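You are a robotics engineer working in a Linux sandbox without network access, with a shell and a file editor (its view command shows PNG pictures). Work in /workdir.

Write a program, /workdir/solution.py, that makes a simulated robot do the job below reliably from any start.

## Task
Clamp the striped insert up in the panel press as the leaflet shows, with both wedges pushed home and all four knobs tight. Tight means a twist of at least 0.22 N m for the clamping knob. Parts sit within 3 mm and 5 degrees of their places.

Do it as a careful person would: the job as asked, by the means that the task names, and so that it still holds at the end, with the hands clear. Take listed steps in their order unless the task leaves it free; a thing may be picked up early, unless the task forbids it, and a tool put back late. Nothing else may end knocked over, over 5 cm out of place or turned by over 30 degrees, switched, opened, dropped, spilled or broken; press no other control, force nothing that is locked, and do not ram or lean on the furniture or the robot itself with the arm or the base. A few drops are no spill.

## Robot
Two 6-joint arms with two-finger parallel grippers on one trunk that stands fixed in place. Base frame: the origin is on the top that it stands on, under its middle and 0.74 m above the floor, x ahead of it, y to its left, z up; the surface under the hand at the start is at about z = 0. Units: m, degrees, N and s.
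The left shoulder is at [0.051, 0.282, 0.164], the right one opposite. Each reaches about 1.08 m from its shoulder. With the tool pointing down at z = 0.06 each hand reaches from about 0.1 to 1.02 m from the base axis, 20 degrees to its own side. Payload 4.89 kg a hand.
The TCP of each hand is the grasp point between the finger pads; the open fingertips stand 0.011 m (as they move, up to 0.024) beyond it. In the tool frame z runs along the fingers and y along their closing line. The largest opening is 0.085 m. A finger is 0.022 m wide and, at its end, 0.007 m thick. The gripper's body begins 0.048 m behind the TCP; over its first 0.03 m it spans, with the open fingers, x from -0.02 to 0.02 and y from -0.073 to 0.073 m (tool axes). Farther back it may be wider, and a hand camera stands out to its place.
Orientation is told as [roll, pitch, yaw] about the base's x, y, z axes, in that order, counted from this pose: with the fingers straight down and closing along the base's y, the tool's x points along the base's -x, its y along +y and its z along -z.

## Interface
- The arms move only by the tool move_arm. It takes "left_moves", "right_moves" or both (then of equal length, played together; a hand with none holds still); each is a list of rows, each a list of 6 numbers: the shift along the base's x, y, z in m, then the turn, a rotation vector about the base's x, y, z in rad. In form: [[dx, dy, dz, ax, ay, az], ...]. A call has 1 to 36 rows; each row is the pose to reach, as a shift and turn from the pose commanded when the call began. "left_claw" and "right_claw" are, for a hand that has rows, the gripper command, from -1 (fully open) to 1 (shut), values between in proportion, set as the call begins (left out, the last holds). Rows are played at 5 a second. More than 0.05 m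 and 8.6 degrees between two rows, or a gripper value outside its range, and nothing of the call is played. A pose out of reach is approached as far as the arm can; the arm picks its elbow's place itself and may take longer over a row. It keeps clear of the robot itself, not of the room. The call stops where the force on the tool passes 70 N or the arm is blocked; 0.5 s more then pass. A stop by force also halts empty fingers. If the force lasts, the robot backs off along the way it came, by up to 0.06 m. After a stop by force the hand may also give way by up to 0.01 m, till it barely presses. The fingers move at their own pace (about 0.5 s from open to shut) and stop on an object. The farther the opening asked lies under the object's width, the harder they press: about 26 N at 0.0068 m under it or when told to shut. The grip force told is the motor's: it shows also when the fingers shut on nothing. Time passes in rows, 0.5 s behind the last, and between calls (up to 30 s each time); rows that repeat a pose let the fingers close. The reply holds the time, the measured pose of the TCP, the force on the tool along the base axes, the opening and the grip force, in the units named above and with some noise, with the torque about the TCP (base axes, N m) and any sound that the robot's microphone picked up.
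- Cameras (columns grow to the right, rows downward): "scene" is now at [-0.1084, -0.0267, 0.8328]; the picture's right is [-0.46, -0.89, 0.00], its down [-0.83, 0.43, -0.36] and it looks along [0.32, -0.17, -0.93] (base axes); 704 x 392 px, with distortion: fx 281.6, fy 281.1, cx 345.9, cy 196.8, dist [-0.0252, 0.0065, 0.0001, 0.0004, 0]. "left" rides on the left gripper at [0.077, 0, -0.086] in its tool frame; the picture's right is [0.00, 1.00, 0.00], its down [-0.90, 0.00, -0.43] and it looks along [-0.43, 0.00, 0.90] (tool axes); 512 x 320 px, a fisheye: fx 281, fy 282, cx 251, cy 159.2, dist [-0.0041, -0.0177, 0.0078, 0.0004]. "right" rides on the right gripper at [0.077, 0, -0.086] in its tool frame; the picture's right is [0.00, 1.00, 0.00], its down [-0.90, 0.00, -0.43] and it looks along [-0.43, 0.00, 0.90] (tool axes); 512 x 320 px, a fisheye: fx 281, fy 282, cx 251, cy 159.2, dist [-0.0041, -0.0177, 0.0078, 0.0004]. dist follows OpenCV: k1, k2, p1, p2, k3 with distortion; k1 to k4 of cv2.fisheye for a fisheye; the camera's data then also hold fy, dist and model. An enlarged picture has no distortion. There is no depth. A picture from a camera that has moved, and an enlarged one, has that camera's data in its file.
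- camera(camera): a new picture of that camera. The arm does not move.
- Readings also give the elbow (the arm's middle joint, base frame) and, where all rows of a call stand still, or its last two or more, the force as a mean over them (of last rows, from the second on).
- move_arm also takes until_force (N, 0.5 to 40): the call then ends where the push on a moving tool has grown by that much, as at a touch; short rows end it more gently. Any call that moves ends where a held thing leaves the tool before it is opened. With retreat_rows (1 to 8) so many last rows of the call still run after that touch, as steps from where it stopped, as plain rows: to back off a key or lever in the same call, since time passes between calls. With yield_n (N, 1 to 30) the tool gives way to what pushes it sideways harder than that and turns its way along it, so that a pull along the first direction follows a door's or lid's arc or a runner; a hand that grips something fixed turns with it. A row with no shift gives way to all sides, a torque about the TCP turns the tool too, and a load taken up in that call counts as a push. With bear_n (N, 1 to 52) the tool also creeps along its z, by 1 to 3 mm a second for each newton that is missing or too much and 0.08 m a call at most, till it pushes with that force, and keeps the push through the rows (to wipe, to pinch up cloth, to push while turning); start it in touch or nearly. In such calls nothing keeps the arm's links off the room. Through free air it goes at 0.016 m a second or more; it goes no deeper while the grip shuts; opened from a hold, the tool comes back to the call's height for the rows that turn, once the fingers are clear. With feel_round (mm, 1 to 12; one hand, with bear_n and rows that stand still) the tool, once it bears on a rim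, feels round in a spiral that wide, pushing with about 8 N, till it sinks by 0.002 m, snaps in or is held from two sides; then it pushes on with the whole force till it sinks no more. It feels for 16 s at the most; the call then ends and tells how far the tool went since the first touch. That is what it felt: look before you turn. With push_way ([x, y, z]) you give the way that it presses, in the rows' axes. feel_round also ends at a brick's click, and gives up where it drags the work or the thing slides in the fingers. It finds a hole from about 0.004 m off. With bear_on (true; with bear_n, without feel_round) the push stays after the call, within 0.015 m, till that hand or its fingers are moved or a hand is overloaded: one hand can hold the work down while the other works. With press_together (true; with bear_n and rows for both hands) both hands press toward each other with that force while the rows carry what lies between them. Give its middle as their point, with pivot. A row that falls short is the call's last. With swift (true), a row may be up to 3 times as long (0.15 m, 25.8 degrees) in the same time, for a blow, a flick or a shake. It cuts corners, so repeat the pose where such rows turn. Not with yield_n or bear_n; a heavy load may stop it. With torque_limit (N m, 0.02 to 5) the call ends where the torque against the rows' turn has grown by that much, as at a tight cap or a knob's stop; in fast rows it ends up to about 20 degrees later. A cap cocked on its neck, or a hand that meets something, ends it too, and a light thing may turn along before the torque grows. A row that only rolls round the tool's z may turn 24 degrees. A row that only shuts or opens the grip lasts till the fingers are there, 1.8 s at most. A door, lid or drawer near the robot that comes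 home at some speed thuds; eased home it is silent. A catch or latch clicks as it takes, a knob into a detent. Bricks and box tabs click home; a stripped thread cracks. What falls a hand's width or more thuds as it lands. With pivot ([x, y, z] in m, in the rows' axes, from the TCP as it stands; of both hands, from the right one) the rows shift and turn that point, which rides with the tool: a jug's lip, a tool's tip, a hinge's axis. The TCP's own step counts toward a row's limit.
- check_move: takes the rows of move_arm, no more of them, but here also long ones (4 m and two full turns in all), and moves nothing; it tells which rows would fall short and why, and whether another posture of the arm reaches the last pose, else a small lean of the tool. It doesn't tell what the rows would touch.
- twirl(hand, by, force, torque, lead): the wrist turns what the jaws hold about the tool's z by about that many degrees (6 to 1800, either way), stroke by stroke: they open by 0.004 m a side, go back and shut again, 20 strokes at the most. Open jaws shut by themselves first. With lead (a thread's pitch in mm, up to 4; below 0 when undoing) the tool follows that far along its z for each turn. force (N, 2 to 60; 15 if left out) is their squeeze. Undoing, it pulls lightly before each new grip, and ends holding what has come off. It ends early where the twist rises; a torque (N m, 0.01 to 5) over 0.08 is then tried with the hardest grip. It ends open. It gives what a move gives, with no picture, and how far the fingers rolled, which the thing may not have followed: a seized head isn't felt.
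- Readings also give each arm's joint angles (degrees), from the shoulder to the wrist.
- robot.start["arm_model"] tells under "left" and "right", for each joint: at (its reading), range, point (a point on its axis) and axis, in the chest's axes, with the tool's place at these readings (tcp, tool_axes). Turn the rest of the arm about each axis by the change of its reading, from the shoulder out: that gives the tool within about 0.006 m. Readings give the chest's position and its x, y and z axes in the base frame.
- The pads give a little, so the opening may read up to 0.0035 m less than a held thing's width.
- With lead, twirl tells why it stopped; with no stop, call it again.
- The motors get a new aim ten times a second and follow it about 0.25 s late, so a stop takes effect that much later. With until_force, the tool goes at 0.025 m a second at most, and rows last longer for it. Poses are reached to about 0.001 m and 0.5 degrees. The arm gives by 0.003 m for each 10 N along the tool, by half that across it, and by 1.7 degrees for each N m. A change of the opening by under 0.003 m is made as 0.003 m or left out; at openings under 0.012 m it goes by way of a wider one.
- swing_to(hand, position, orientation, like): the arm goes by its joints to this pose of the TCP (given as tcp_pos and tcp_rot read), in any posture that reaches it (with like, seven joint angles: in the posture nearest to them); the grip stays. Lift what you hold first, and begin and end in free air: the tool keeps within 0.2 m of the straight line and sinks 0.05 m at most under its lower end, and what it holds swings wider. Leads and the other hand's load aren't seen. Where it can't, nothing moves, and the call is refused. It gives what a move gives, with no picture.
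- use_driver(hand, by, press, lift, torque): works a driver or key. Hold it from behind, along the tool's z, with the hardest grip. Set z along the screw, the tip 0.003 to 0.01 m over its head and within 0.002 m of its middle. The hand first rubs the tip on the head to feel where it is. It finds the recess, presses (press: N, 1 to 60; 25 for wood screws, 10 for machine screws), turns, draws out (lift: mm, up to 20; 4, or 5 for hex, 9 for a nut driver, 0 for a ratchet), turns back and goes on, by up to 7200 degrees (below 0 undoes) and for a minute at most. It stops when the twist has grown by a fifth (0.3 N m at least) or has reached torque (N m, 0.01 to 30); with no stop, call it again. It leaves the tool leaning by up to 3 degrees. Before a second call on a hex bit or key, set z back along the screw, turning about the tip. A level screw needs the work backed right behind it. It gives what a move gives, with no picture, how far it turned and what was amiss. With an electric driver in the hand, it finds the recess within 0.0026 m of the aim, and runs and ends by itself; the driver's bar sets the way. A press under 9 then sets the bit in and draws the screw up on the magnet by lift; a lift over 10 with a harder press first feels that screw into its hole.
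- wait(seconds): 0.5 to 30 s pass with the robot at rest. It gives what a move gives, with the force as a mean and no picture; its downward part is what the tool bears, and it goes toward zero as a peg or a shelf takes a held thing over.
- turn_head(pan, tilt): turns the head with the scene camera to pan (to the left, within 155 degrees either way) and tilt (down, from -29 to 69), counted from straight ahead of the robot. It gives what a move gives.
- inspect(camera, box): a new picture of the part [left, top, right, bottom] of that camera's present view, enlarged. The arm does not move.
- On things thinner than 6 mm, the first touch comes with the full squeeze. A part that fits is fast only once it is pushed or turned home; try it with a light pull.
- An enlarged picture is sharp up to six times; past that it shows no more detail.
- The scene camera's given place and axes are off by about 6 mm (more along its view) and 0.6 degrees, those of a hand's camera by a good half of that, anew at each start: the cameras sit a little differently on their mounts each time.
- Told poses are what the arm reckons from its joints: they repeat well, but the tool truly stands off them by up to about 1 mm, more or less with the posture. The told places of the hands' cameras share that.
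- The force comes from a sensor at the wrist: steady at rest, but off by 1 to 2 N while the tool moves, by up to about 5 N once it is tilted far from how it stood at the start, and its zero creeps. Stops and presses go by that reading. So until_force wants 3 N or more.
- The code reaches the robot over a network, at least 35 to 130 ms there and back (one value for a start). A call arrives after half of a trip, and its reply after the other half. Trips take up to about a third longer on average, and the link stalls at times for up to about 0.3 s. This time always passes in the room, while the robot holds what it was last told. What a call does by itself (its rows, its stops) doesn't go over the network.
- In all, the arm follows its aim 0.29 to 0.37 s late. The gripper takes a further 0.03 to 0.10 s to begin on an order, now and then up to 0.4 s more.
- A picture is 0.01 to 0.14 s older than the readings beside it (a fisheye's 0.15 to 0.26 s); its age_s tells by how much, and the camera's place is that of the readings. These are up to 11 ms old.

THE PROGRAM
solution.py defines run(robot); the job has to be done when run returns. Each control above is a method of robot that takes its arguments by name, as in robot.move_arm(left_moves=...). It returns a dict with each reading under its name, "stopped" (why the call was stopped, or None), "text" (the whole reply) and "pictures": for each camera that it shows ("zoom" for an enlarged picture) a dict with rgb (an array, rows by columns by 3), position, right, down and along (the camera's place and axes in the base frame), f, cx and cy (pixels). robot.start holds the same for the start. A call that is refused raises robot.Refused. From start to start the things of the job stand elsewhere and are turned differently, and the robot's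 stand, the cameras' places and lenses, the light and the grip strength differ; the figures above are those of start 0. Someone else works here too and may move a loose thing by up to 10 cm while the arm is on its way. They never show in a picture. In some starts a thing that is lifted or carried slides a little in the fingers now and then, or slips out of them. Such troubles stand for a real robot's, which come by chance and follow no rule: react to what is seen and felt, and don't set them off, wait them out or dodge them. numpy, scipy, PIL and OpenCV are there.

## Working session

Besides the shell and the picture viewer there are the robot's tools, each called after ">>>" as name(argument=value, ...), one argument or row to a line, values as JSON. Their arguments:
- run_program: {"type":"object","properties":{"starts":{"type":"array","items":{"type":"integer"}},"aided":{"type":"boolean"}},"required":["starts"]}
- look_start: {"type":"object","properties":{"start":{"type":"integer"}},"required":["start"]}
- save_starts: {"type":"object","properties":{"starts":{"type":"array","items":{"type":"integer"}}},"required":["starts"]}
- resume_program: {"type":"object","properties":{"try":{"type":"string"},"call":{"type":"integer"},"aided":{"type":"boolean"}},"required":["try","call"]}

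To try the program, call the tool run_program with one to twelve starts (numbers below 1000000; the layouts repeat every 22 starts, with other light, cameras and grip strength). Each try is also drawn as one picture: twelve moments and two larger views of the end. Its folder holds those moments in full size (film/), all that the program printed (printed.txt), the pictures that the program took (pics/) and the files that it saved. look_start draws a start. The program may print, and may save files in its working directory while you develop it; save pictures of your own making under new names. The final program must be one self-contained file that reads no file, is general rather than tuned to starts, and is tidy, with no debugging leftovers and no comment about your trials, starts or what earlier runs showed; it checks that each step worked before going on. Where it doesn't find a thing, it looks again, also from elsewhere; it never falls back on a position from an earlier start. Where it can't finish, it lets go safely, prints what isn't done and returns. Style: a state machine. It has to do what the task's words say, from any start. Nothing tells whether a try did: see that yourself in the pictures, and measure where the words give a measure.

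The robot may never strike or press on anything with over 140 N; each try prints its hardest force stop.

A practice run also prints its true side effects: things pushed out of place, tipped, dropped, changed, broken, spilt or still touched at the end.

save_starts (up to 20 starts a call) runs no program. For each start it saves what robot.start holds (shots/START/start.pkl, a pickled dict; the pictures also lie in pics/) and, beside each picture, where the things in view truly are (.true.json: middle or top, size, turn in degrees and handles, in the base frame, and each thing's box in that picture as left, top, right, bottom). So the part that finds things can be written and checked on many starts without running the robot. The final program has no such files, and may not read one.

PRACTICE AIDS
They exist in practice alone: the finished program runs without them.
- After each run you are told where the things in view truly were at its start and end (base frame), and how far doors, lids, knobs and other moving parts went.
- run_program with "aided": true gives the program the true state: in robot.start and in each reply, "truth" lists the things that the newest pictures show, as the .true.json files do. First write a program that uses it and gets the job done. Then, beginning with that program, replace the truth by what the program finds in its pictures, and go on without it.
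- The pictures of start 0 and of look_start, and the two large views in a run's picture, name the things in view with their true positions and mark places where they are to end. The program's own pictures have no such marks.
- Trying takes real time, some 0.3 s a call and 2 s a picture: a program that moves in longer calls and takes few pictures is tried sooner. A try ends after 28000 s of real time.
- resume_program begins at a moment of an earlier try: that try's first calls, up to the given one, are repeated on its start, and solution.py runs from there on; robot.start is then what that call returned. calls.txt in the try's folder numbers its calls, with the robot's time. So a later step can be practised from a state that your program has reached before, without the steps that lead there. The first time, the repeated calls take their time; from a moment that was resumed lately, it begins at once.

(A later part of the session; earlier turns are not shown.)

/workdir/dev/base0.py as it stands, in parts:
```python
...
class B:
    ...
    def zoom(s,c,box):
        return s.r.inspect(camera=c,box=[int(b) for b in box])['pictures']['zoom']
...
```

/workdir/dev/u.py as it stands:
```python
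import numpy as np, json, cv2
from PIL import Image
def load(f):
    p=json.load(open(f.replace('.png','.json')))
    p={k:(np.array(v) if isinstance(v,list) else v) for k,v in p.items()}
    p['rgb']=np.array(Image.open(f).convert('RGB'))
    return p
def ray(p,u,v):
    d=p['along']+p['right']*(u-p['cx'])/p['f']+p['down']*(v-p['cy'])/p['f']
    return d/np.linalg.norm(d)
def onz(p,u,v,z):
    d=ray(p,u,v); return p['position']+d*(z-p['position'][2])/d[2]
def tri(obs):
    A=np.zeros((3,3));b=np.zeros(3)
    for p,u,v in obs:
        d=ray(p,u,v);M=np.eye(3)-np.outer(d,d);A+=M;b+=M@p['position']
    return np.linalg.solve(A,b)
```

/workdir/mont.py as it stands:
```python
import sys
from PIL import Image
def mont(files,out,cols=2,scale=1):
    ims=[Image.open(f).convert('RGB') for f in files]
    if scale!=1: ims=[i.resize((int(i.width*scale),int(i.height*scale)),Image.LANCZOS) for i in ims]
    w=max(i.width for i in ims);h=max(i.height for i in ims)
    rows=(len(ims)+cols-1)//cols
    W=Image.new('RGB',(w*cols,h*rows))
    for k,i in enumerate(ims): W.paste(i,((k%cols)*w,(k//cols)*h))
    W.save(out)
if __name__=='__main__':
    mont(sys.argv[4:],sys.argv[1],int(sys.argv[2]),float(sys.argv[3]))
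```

>>> run_program(
  starts=[2,4,6,8,9,11,16,17],
  aided=true,
)

```text
start 2: the program ran to its end; ended at 77 s after 37 calls; force stops 0; side effects: none; picture: runs/006_start2/film.png
truly, at the start (base frame, m): maple stave middle [0.205, -0.328, 0.007], turned -86.0 degrees; walnut strip middle [0.255, -0.352, 0.007], turned -90.0 degrees; padauk stave middle [0.303, -0.344, 0.007], turned -93.0 degrees; walnut strip middle [0.371, -0.38, 0.007], turned -83.0 degrees; maple stave middle [0.426, -0.356, 0.007], turned 92.0 degrees; pressure bar middle [0.474, -0.352, 0.006], turned -90.0 degrees; wedge middle [0.22, 0.211, 0.006], turned 22.0 degrees; caul middle [0.362, 0.013, 0.01], turned -88.0 degrees; wedge middle [0.56, 0.21, 0.006], turned -76.0 degrees; caul middle [0.325, 0.108, 0.01], turned -90.0 degrees; thick washer middle [0.21, 0.158, 0.013], turned -90.0 degrees; thick washer middle [0.282, 0.156, 0.013], turned -93.0 degrees; thick washer middle [0.33, 0.158, 0.013], turned -90.0 degrees; thick washer middle [0.401, 0.157, 0.013], turned -87.0 degrees; clamping knob middle [0.161, 0.312, 0.012], turned 116.0 degrees; clamping knob middle [0.351, 0.212, 0.012], turned 96.0 degrees
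truly, at the end (base frame, m): maple stave middle [0.205, -0.328, 0.007], turned -86.0 degrees; walnut strip middle [0.255, -0.352, 0.007], turned -90.0 degrees; padauk stave middle [0.303, -0.344, 0.007], turned -93.0 degrees; walnut strip middle [0.371, -0.38, 0.007], turned -83.0 degrees; maple stave middle [0.426, -0.356, 0.007], turned 92.0 degrees; pressure bar middle [0.474, -0.352, 0.006], turned -90.0 degrees; wedge middle [0.22, 0.211, 0.006], turned 22.0 degrees; caul middle [0.362, 0.013, 0.01], turned -88.0 degrees; wedge middle [0.56, 0.21, 0.006], turned -76.0 degrees; caul middle [0.325, 0.108, 0.01], turned -90.0 degrees; thick washer middle [0.282, 0.156, 0.013], turned -93.0 degrees; thick washer middle [0.33, 0.158, 0.013], turned -90.0 degrees; thick washer middle [0.401, 0.157, 0.013], turned -87.0 degrees; clamping knob middle [0.351, 0.212, 0.012], turned 96.0 degrees; clamping knob middle [0.101, 0.139, 0.012], turned -6.0 degrees; clamping knob middle [0.457, 0.254, 0.012], turned 121.0 degrees

start 4: the program ran to its end; ended at 76 s after 37 calls; force stops 0; side effects: none; picture: runs/006_start4/film.png
truly, at the start (base frame, m): maple stave middle [0.042, -0.202, 0.007], turned -56.0 degrees; walnut strip middle [0.142, -0.298, 0.007], turned -93.0 degrees; padauk stave middle [0.197, -0.298, 0.007], turned -92.0 degrees; walnut strip middle [0.281, -0.303, 0.007], turned -103.0 degrees; maple stave middle [0.428, -0.393, 0.007], turned 37.0 degrees; pressure bar middle [0.359, -0.127, 0.006], turned -89.0 degrees; wedge middle [0.243, 0.253, 0.006], turned -179.0 degrees; caul middle [0.182, 0.09, 0.01], turned -89.0 degrees; wedge middle [0.458, 0.252, 0.006], turned 126.0 degrees; caul middle [0.184, 0.152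, 0.01], turned -98.0 degrees; thick washer middle [0.11, 0.208, 0.013], turned -90.0 degrees; thick washer middle [0.17, 0.208, 0.013], turned -90.0 degrees; thick washer middle [0.235, 0.207, 0.013], turned -91.0 degrees; thick washer middle [0.29, 0.208, 0.013], turned -90.0 degrees; clamping knob middle [0.376, 0.283, 0.012], turned 12.0 degrees; clamping knob middle [0.214, 0.395, 0.012], turned 30.0 degrees
truly, at the end (base frame, m): maple stave middle [0.042, -0.202, 0.007], turned -56.0 degrees; walnut strip middle [0.142, -0.298, 0.007], turned -93.0 degrees; padauk stave middle [0.197, -0.298, 0.007], turned -92.0 degrees; walnut strip middle [0.281, -0.303, 0.007], turned -103.0 degrees; maple stave middle [0.428, -0.393, 0.007], turned 37.0 degrees; pressure bar middle [0.359, -0.127, 0.006], turned -89.0 degrees; wedge middle [0.243, 0.253, 0.006], turned -179.0 degrees; caul middle [0.182, 0.09, 0.01], turned -89.0 degrees; wedge middle [0.458, 0.252, 0.006], turned 126.0 degrees; caul middle [0.184, 0.152, 0.01], turned -98.0 degrees; thick washer middle [0.11, 0.208, 0.013], turned -90.0 degrees; thick washer middle [0.17, 0.208, 0.013], turned -90.0 degrees; thick washer middle [0.235, 0.207, 0.013], turned -91.0 degrees; thick washer middle [0.29, 0.208, 0.013], turned -90.0 degrees; clamping knob middle [0.376, 0.283, 0.012], turned 12.0 degrees; clamping knob middle [0.214, 0.395, 0.012], turned 30.0 degrees

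start 6: the program ran to its end; ended at 73 s after 34 calls; force stops 0; side effects: none; picture: runs/006_start6/film.png
truly, at the start (base frame, m): maple stave middle [0.05, -0.236, 0.007], turned 176.0 degrees; walnut strip middle [0.242, -0.365, 0.007], turned -90.0 degrees; padauk stave middle [0.304, -0.391, 0.007], turned -96.0 degrees; walnut strip middle [0.366, -0.321, 0.007], turned -89.0 degrees; maple stave middle [0.41, -0.332, 0.007], turned 92.0 degrees; pressure bar middle [0.465, -0.376, 0.006], turned -84.0 degrees; wedge middle [0.429, 0.089, 0.006], turned 167.0 degrees; caul middle [0.34, 0.034, 0.01], turned -86.0 degrees; wedge middle [0.164, 0.266, 0.006], turned -148.0 degrees; caul middle [0.298, 0.34, 0.01], turned 177.0 degrees; thick washer middle [0.21, 0.158, 0.013], turned -90.0 degrees; thick washer middle [0.27, 0.158, 0.013], turned -90.0 degrees; thick washer middle [0.33, 0.158, 0.013], turned -90.0 degrees; thick washer middle [0.39, 0.158, 0.013], turned -90.0 degrees; clamping knob middle [0.097, 0.059, 0.012], turned 101.0 degrees; clamping knob middle [0.157, 0.016, 0.012], turned 76.0 degrees
truly, at the end (base frame, m): maple stave middle [0.05, -0.236, 0.007], turned 176.0 degrees; walnut strip middle [0.242, -0.365, 0.007], turned -90.0 degrees; padauk stave middle [0.304, -0.391, 0.007], turned -96.0 degrees; walnut strip middle [0.366, -0.321, 0.007], turned -89.0 degrees; maple stave middle [0.41, -0.332, 0.007], turned 92.0 degrees; pressure bar middle [0.465, -0.376, 0.006], turned -84.0 degrees; wedge middle [0.429, 0.089, 0.006], turned 167.0 degrees; caul middle [0.34, 0.034, 0.01], turned -86.0 degrees; wedge middle [0.164, 0.266, 0.006], turned -148.0 degrees; caul middle [0.298, 0.34,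 0.01], turned 177.0 degrees; thick washer middle [0.21, 0.158, 0.013], turned -90.0 degrees; thick washer middle [0.27, 0.158, 0.013], turned -90.0 degrees; thick washer middle [0.33, 0.158, 0.013], turned -90.0 degrees; thick washer middle [0.39, 0.158, 0.013], turned -90.0 degrees; clamping knob middle [0.097, 0.059, 0.012], turned 101.0 degrees; clamping knob middle [0.157, 0.016, 0.012], turned 76.0 degrees

start 8: the program ran to its end; ended at 77 s after 37 calls; force stops 0; side effects: none; picture: runs/006_start8/film.png
truly, at the start (base frame, m): maple stave middle [0.097, -0.193, 0.007], turned -67.0 degrees; walnut strip middle [0.185, -0.312, 0.007], turned -93.0 degrees; padauk stave middle [0.307, -0.35, 0.007], turned -102.0 degrees; walnut strip middle [0.233, -0.361, 0.007], turned -93.0 degrees; maple stave middle [0.413, -0.308, 0.007], turned -91.0 degrees; pressure bar middle [0.465, -0.323, 0.006], turned -91.0 degrees; wedge middle [0.333, 0.341, 0.006], turned -72.0 degrees; caul middle [0.462, -0.026, 0.01], turned -175.0 degrees; wedge middle [0.593, 0.29, 0.006], turned -99.0 degrees; caul middle [0.204, 0.255, 0.01], turned 90.0 degrees; thick washer middle [0.226, 0.206, 0.013], turned -89.0 degrees; thick washer middle [0.27, 0.208, 0.013], turned -90.0 degrees; thick washer middle [0.339, 0.21, 0.013], turned -93.0 degrees; thick washer middle [0.39, 0.211, 0.013], turned -89.0 degrees; clamping knob middle [0.194, 0.311, 0.012], turned 41.0 degrees; clamping knob middle [0.437, 0.297, 0.012], turned 105.0 degrees
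truly, at the end (base frame, m): maple stave middle [0.097, -0.193, 0.007], turned -67.0 degrees; walnut strip middle [0.185, -0.312, 0.007], turned -93.0 degrees; padauk stave middle [0.307, -0.35, 0.007], turned -102.0 degrees; walnut strip middle [0.233, -0.361, 0.007], turned -93.0 degrees; maple stave middle [0.413, -0.308, 0.007], turned -91.0 degrees; pressure bar middle [0.465, -0.323, 0.006], turned -91.0 degrees; wedge middle [0.333, 0.341, 0.006], turned -72.0 degrees; caul middle [0.462, -0.026, 0.01], turned -175.0 degrees; wedge middle [0.593, 0.29, 0.006], turned -99.0 degrees; caul middle [0.204, 0.255, 0.01], turned 90.0 degrees; thick washer middle [0.226, 0.206, 0.013], turned -89.0 degrees; thick washer middle [0.27, 0.208, 0.013], turned -90.0 degrees; thick washer middle [0.339, 0.21, 0.013], turned -93.0 degrees; thick washer middle [0.39, 0.211, 0.013], turned -89.0 degrees; clamping knob middle [0.194, 0.311, 0.012], turned 41.0 degrees; clamping knob middle [0.437, 0.297, 0.012], turned 105.0 degrees

start 9: the program ran to its end; ended at 74 s after 34 calls; force stops 0; side effects: none; picture: runs/006_start9/film.png
truly, at the start (base frame, m): maple stave middle [0.264, -0.354, 0.007], turned -90.0 degrees; walnut strip middle [0.211, -0.347, 0.007], turned -98.0 degrees; padauk stave middle [0.136, -0.225, 0.007], turned 100.0 degrees; walnut strip middle [0.37, -0.401, 0.007], turned -85.0 degrees; maple stave middle [0.417, -0.352, 0.007], turned -90.0 degrees; pressure bar middle [0.46, -0.294, 0.006], turned -92.0 degrees; wedge middle [0.499, 0.094, 0.006], turned 95.0 degrees; caul middle [0.199, 0.02, 0.01], turned -87.0 degrees; wedge middle [0.488, 0.211, 0.006], turned -36.0 degrees; caul middle [0.293, 0.087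, 0.01], turned -83.0 degrees; thick washer middle [0.222, 0.159, 0.013], turned -89.0 degrees; thick washer middle [0.276, 0.159, 0.013], turned -95.0 degrees; thick washer middle [0.33, 0.158, 0.013], turned -90.0 degrees; thick washer middle [0.399, 0.161, 0.013], turned -93.0 degrees; clamping knob middle [0.223, 0.275, 0.012], turned 155.0 degrees; clamping knob middle [0.101, -0.078, 0.012], turned -78.0 degrees
truly, at the end (base frame, m): maple stave middle [0.264, -0.354, 0.007], turned -90.0 degrees; walnut strip middle [0.211, -0.347, 0.007], turned -98.0 degrees; padauk stave middle [0.136, -0.225, 0.007], turned 100.0 degrees; walnut strip middle [0.37, -0.401, 0.007], turned -85.0 degrees; maple stave middle [0.417, -0.352, 0.007], turned -90.0 degrees; pressure bar middle [0.46, -0.294, 0.006], turned -92.0 degrees; wedge middle [0.499, 0.094, 0.006], turned 95.0 degrees; caul middle [0.199, 0.02, 0.01], turned -87.0 degrees; wedge middle [0.488, 0.211, 0.006], turned -36.0 degrees; caul middle [0.293, 0.087, 0.01], turned -83.0 degrees; thick washer middle [0.222, 0.159, 0.013], turned -89.0 degrees; thick washer middle [0.276, 0.159, 0.013], turned -95.0 degrees; thick washer middle [0.33, 0.158, 0.013], turned -90.0 degrees; thick washer middle [0.399, 0.161, 0.013], turned -93.0 degrees; clamping knob middle [0.223, 0.275, 0.012], turned 155.0 degrees; clamping knob middle [0.101, -0.078, 0.012], turned -78.0 degrees

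start 11: the program ran to its end; ended at 76 s after 34 calls; force stops 0; side effects: none; picture: runs/006_start11/film.png
truly, at the start (base frame, m): maple stave middle [0.175, -0.324, 0.007], turned -85.0 degrees; walnut strip middle [0.243, -0.386, 0.007], turned -87.0 degrees; padauk stave middle [0.296, -0.409, 0.007], turned -87.0 degrees; walnut strip middle [0.345, -0.448, 0.007], turned -85.0 degrees; maple stave middle [0.404, -0.417, 0.007], turned 88.0 degrees; pressure bar middle [0.541, -0.438, 0.006], turned 13.0 degrees; wedge middle [0.486, 0.132, 0.006], turned 33.0 degrees; caul middle [0.207, 0.023, 0.01], turned -81.0 degrees; wedge middle [0.449, 0.279, 0.006], turned 62.0 degrees; caul middle [0.271, 0.099, 0.01], turned -93.0 degrees; thick washer middle [0.215, 0.156, 0.013], turned -84.0 degrees; thick washer middle [0.265, 0.16, 0.013], turned -92.0 degrees; thick washer middle [0.33, 0.158, 0.013], turned -90.0 degrees; thick washer middle [0.39, 0.158, 0.013], turned -90.0 degrees; clamping knob middle [0.208, 0.313, 0.012], turned 111.0 degrees; clamping knob middle [0.111, 0.166, 0.012], turned 148.0 degrees
truly, at the end (base frame, m): maple stave middle [0.175, -0.324, 0.007], turned -85.0 degrees; walnut strip middle [0.243, -0.386, 0.007], turned -87.0 degrees; padauk stave middle [0.296, -0.409, 0.007], turned -87.0 degrees; walnut strip middle [0.345, -0.448, 0.007], turned -85.0 degrees; maple stave middle [0.404, -0.417, 0.007], turned 88.0 degrees; pressure bar middle [0.541, -0.438, 0.006], turned 13.0 degrees; wedge middle [0.486, 0.132, 0.006], turned 33.0 degrees; caul middle [0.207, 0.023, 0.01], turned -81.0 degrees; wedge middle [0.449, 0.279, 0.006], turned 62.0 degrees; caul middle [0.271, 0.099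, 0.01], turned -93.0 degrees; thick washer middle [0.215, 0.156, 0.013], turned -84.0 degrees; thick washer middle [0.265, 0.16, 0.013], turned -92.0 degrees; thick washer middle [0.33, 0.158, 0.013], turned -90.0 degrees; thick washer middle [0.39, 0.158, 0.013], turned -90.0 degrees; clamping knob middle [0.208, 0.313, 0.012], turned 111.0 degrees; clamping knob middle [0.111, 0.166, 0.012], turned 148.0 degrees

start 16: the program ran to its end; ended at 78 s after 37 calls; force stops 0; side effects: none; picture: runs/006_start16/film.png
truly, at the start (base frame, m): maple stave middle [0.128, -0.279, 0.007], turned 97.0 degrees; walnut strip middle [0.202, -0.276, 0.007], turned -86.0 degrees; padauk stave middle [0.254, -0.352, 0.007], turned -94.0 degrees; walnut strip middle [0.313, -0.302, 0.007], turned -90.0 degrees; maple stave middle [0.361, -0.274, 0.007], turned -92.0 degrees; pressure bar middle [0.407, -0.335, 0.006], turned -90.0 degrees; wedge middle [0.26, 0.142, 0.006], turned 140.0 degrees; caul middle [0.259, 0.08, 0.01], turned -91.0 degrees; wedge middle [0.148, 0.289, 0.006], turned -130.0 degrees; caul middle [0.038, 0.179, 0.01], turned 15.0 degrees; thick washer middle [0.166, 0.206, 0.013], turned -87.0 degrees; thick washer middle [0.22, 0.208, 0.013], turned -90.0 degrees; thick washer middle [0.279, 0.205, 0.013], turned -89.0 degrees; thick washer middle [0.35, 0.206, 0.013], turned -93.0 degrees; clamping knob middle [0.306, 0.355, 0.012], turned 61.0 degrees; clamping knob middle [0.345, 0.283, 0.012], turned -28.0 degrees
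truly, at the end (base frame, m): maple stave middle [0.128, -0.279, 0.007], turned 97.0 degrees; walnut strip middle [0.202, -0.276, 0.007], turned -86.0 degrees; padauk stave middle [0.254, -0.352, 0.007], turned -94.0 degrees; walnut strip middle [0.313, -0.302, 0.007], turned -90.0 degrees; maple stave middle [0.361, -0.274, 0.007], turned -92.0 degrees; pressure bar middle [0.407, -0.335, 0.006], turned -90.0 degrees; wedge middle [0.26, 0.142, 0.006], turned 140.0 degrees; caul middle [0.259, 0.08, 0.01], turned -91.0 degrees; wedge middle [0.148, 0.289, 0.006], turned -130.0 degrees; caul middle [0.038, 0.179, 0.01], turned 15.0 degrees; thick washer middle [0.166, 0.206, 0.013], turned -87.0 degrees; thick washer middle [0.22, 0.208, 0.013], turned -90.0 degrees; thick washer middle [0.279, 0.205, 0.013], turned -89.0 degrees; thick washer middle [0.35, 0.206, 0.013], turned -93.0 degrees; clamping knob middle [0.306, 0.355, 0.012], turned 61.0 degrees; clamping knob middle [0.345, 0.283, 0.012], turned -28.0 degrees

start 17: the program ran to its end; ended at 75 s after 34 calls; force stops 0; side effects: none; picture: runs/006_start17/film.png
truly, at the start (base frame, m): maple stave middle [0.049, -0.237, 0.007], turned -159.0 degrees; walnut strip middle [0.203, -0.34, 0.007], turned -100.0 degrees; padauk stave middle [0.456, -0.141, 0.007], turned -90.0 degrees; walnut strip middle [0.32, -0.314, 0.007], turned -118.0 degrees; maple stave middle [0.413, -0.362, 0.007], turned -91.0 degrees; pressure bar middle [0.441, -0.507, 0.006], turned 170.0 degrees; wedge middle [0.592, 0.156, 0.006], turned -154.0 degrees; caul middle [0.275, 0.018, 0.01], turned 94.0 degrees; wedge middle [0.305, 0.32, 0.006], turned 110.0 degrees; caul middle [0.312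, 0.095, 0.01], turned -82.0 degrees; thick washer middle [0.212, 0.161, 0.013], turned -94.0 degrees; thick washer middle [0.276, 0.156, 0.013], turned -88.0 degrees; thick washer middle [0.33, 0.158, 0.013], turned -90.0 degrees; thick washer middle [0.383, 0.157, 0.013], turned -84.0 degrees; clamping knob middle [0.015, 0.215, 0.012], turned 174.0 degrees; clamping knob middle [0.065, 0.071, 0.012], turned 168.0 degrees
truly, at the end (base frame, m): maple stave middle [0.049, -0.237, 0.007], turned -159.0 degrees; walnut strip middle [0.203, -0.34, 0.007], turned -100.0 degrees; padauk stave middle [0.456, -0.141, 0.007], turned -90.0 degrees; walnut strip middle [0.32, -0.314, 0.007], turned -118.0 degrees; maple stave middle [0.413, -0.362, 0.007], turned -91.0 degrees; pressure bar middle [0.441, -0.507, 0.006], turned 170.0 degrees; wedge middle [0.592, 0.156, 0.006], turned -154.0 degrees; caul middle [0.275, 0.018, 0.01], turned 94.0 degrees; wedge middle [0.305, 0.32, 0.006], turned 110.0 degrees; caul middle [0.312, 0.095, 0.01], turned -82.0 degrees; thick washer middle [0.212, 0.161, 0.013], turned -94.0 degrees; thick washer middle [0.276, 0.156, 0.013], turned -88.0 degrees; thick washer middle [0.33, 0.158, 0.013], turned -90.0 degrees; thick washer middle [0.383, 0.157, 0.013], turned -84.0 degrees; clamping knob middle [0.065, 0.071, 0.012], turned 168.0 degrees; clamping knob middle [0.467, 0.172, 0.012], turned 121.0 degrees
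```

```bash
cd /workdir; python3 - <<'E'
import glob
from mont import mont
f=[]
for s in (2,9,11,17):
    z=sorted(glob.glob(f'runs/006_start{s}/pics/*zoom.png')); print(len(z)); f+=z[6:9]
mont(f,'/tmp/a.png',4,.75)
E
```

```text
11
10
10
10
```

View /tmp/a.png

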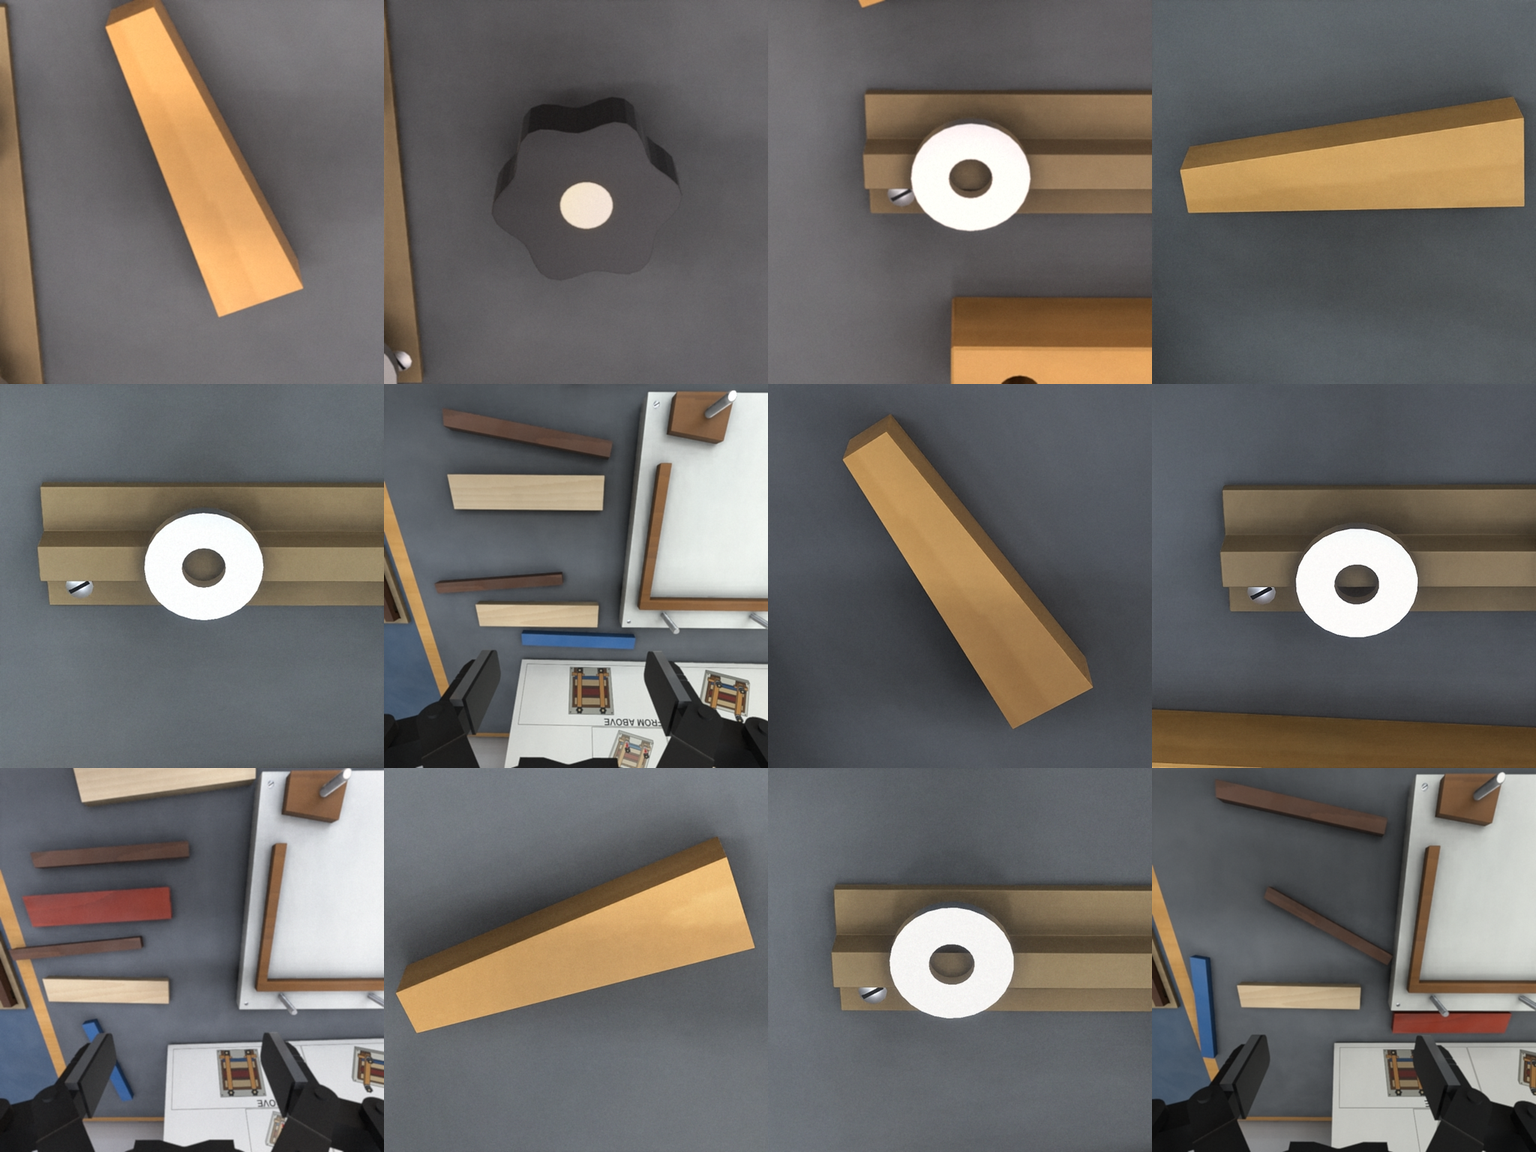

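```bash
cd /workdir
cat >> dev/u.py <<'E'
def rect(p,c,yaw,z,hx,hy,res):
    xs,ys=np.meshgrid(np.arange(-hx,hx,res),np.arange(hy,-hy,-res))
    a=np.radians(yaw);X=np.stack([c[0]+xs*np.cos(a)-ys*np.sin(a),c[1]+xs*np.sin(a)+ys*np.cos(a),xs*0+z],-1)-p['position']
    u=p['cx']+p['f']*(X@p['right'])/(X@p['along']);v=p['cy']+p['f']*(X@p['down'])/(X@p['along'])
    return cv2.remap(p['rgb'],u.astype('f4'),v.astype('f4'),cv2.INTER_CUBIC)
def truth(s):
    import glob
    d={}
    for f in sorted(glob.glob(f'/workdir/shots/{s%22}/pics/*.true.json'),reverse=True):
        for t in json.load(open(f))['things']: d[(t['name'],tuple(t['centre']))]=t
    return list(d.values())
E
python3 - <<'E'
import sys,glob; sys.path.insert(0,'dev')
from u import *
rows=[]
for s in (2,4,9,11,16,17):
    z=sorted(glob.glob(f'runs/006_start{s}/pics/*zoom.png'));P=[load(f) for f in z]
    W=[t for t in truth(s) if t['name']=='wedge'];r=[]
    for t in W:
        best=None
        for p in P:
            d=np.array(t['centre'])-p['position'];u=p['cx']+p['f']*(d@p['right'])/(d@p['along']);v=p['cy']+p['f']*(d@p['down'])/(d@p['along'])
            if 30<u<p['rgb'].shape[1]-30 and 30<v<370 and d@p['along']>0:
                q=p['f']/np.linalg.norm(d)
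                if best is None or q>best[0]: best=(q,p)
        r.append(rect(best[1],t['centre'],t['yaw'],.012,.05,.02,.0002))
    rows.append(np.hstack(r))
L=np.vstack(rows[:3]);R=np.vstack(rows[3:])
P=[load(f) for f in sorted(glob.glob('runs/006_start2/pics/*zoom.png'))]
b=np.hstack([rect(P[7],(.351,.212),96,.024,.025,.025,.0001),rect(P[8],(.21,.158),0,.014,.025,.025,.0001),rect(P[8],(.21,.158),0,.002,.025,.025,.0001),rect(P[6],(.22,.211),22,.012,.05,.05,.0002)])
Image.fromarray(np.vstack([np.hstack([L,R]),b[:500,:2000]])).save('/tmp/a.png')
E
```

```text
(no output)
```

View /tmp/a.png

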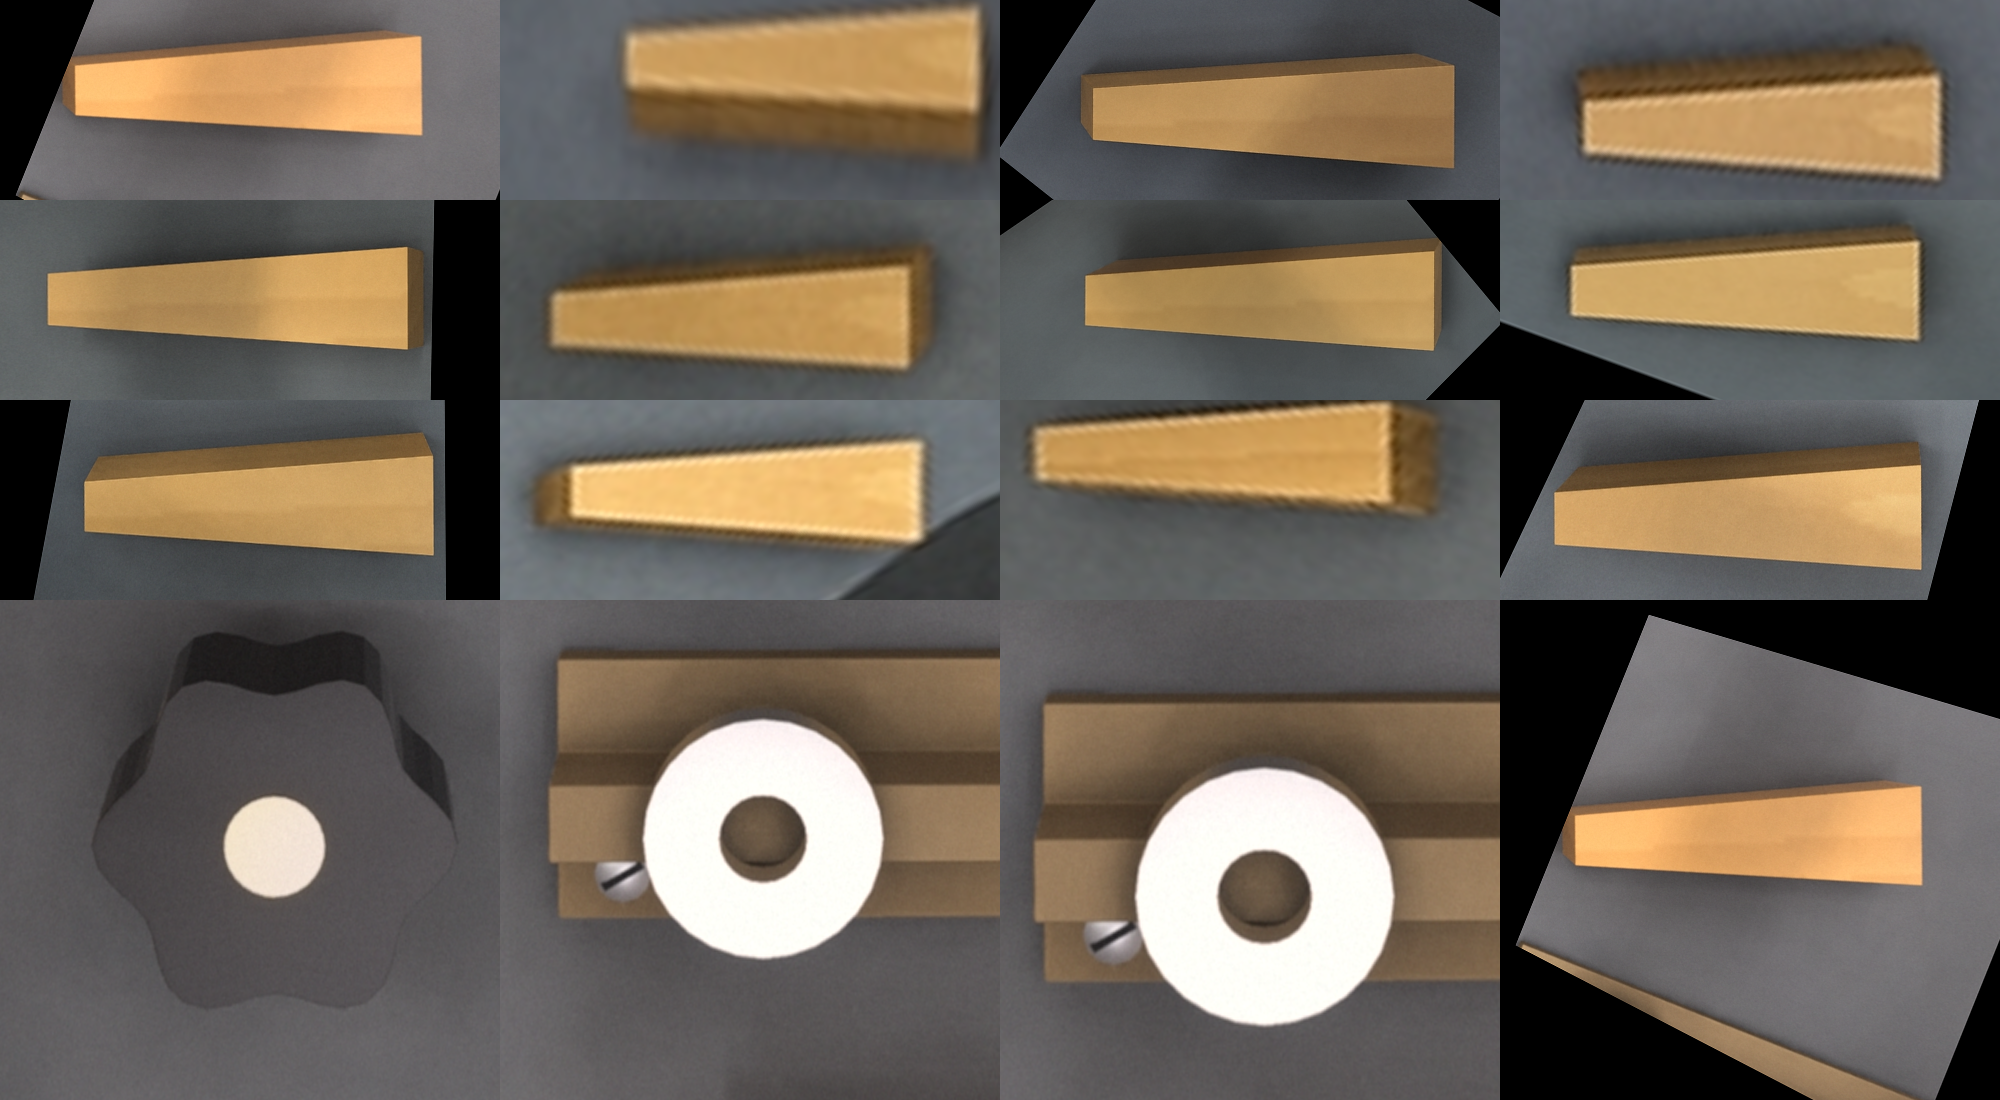

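```bash
cd /workdir
python3 - <<'E'
import sys,glob; sys.path.insert(0,'dev')
from u import *
from collections import defaultdict
np.set_printoptions(precision=2,suppress=True)
S=defaultdict(list)
for s in (2,4,6,8,9,11,16,17):
    for f in sorted(glob.glob(f'runs/006_start{s}/pics/*zoom.png')):
        p=load(f)
        if p['position'][2]<.25: continue
        g=rect(p,(.25,0),0,0,.3,.45,.004).reshape(-1,3);g=g[g.sum(1)>0];tab=np.median(g,0)
        S['tab'+'sh'[int(p['position'][2]<.5)]].append(tab)
        for t in truth(s):
            if t['name'] in('thick washer','clamping knob'): continue
            im=rect(p,t['centre'],t['yaw']+(90 if t['name']=='caul' else 0),t['foot_top_z'][1],.02,.022,.001).astype(float)
            if (im.sum(2)==0).any(): continue
            x=np.log((np.median(im,1)+4)/(tab+4)); ft=np.c_[x[:,0]-x[:,1],x[:,1]-x[:,2],x[:,1]]
            sc={'m':ft[:,2]+ft[:,1],'w':ft[:,0]+ft[:,1]+(ft[:,2] if 'wed' in t['name'] else 0),'c':ft[:,2]+ft[:,1],'p':ft[:,0] if 'pad' in t['name'] else -ft[:,0]+ft[:,2]}[t['name'][0]]
            k=np.convolve(sc,np.ones(9),'same').argmax(); S[t['name']].append(ft[k])
        for n,c,z in (('bluemat',(.58,-.6),0),):
            im=rect(p,c,0,z,.01,.01,.001).astype(float)
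            if not (im.sum(2)==0).any():
                x=np.log((np.median(im.reshape(-1,3),0)+4)/(tab+4)); S[n].append([x[0]-x[1],x[1]-x[2],x[1]])
for k,v in S.items(): print(k,len(v),*np.percentile(np.array(v),[3,25,50,75,97],axis=0).T)
from mont import mont
o=[]
for s in (4,6,8,9,11,17):
    P=[load(f) for f in sorted(glob.glob(f'runs/006_start{s}/pics/*zoom.png'))[:4]]
    im=None
    for p in P:
        r=rect(p,(.27,0),-90,.012,.62,.42,.0018); im=r if im is None else np.where((im.sum(2)==0)[...,None],r,im)
    o.append(im)
Image.fromarray(np.vstack([np.hstack(o[:2]),np.hstack(o[2:4]),np.hstack(o[4:])])).save('/tmp/a.png')
E
```

```text
tabs 32 [ 97.3  108.   113.   125.75 175.26] [100.3  110.   116.   120.5  177.24] [103.88 111.88 118.   126.5  187.17]
caul 49 [0.06 0.2  0.24 0.26 0.28] [0.14 0.45 0.46 0.5  0.58] [-0.55  0.47  0.53  0.56  0.6 ]
wedge 51 [0.05 0.25 0.27 0.29 0.31] [0.06 0.46 0.49 0.53 0.59] [-0.88  0.35  0.43  0.49  0.55]
walnut strip 38 [0.   0.22 0.26 0.28 0.39] [0.03 0.17 0.18 0.21 0.33] [-1.31 -0.47 -0.39 -0.27 -0.21]
padauk stave 22 [0.07 0.67 0.72 0.76 0.81] [0.05 0.18 0.21 0.26 0.29] [-1.03 -0.44 -0.4  -0.35 -0.28]
maple stave 30 [-0.17  0.06  0.1   0.11  0.13] [0.1  0.2  0.22 0.22 0.24] [-0.88  0.57  0.62  0.66  0.71]
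pressure bar 18 [-0.73 -0.52 -0.48 -0.44 -0.23] [-0.37 -0.36 -0.35 -0.34 -0.18] [-0.22 -0.01  0.02  0.06  0.13]
bluemat 16 [-0.43 -0.28 -0.21 -0.18 -0.15] [-0.17 -0.16 -0.15 -0.14 -0.12] [-0.23 -0.17 -0.11 -0.09 -0.06]
tabh 32 [ 85.86  97.75 103.5  110.25 123.21] [ 89.44 100.   105.   110.75 127.56] [ 90.95  99.   107.   112.5  130.7 ]
```

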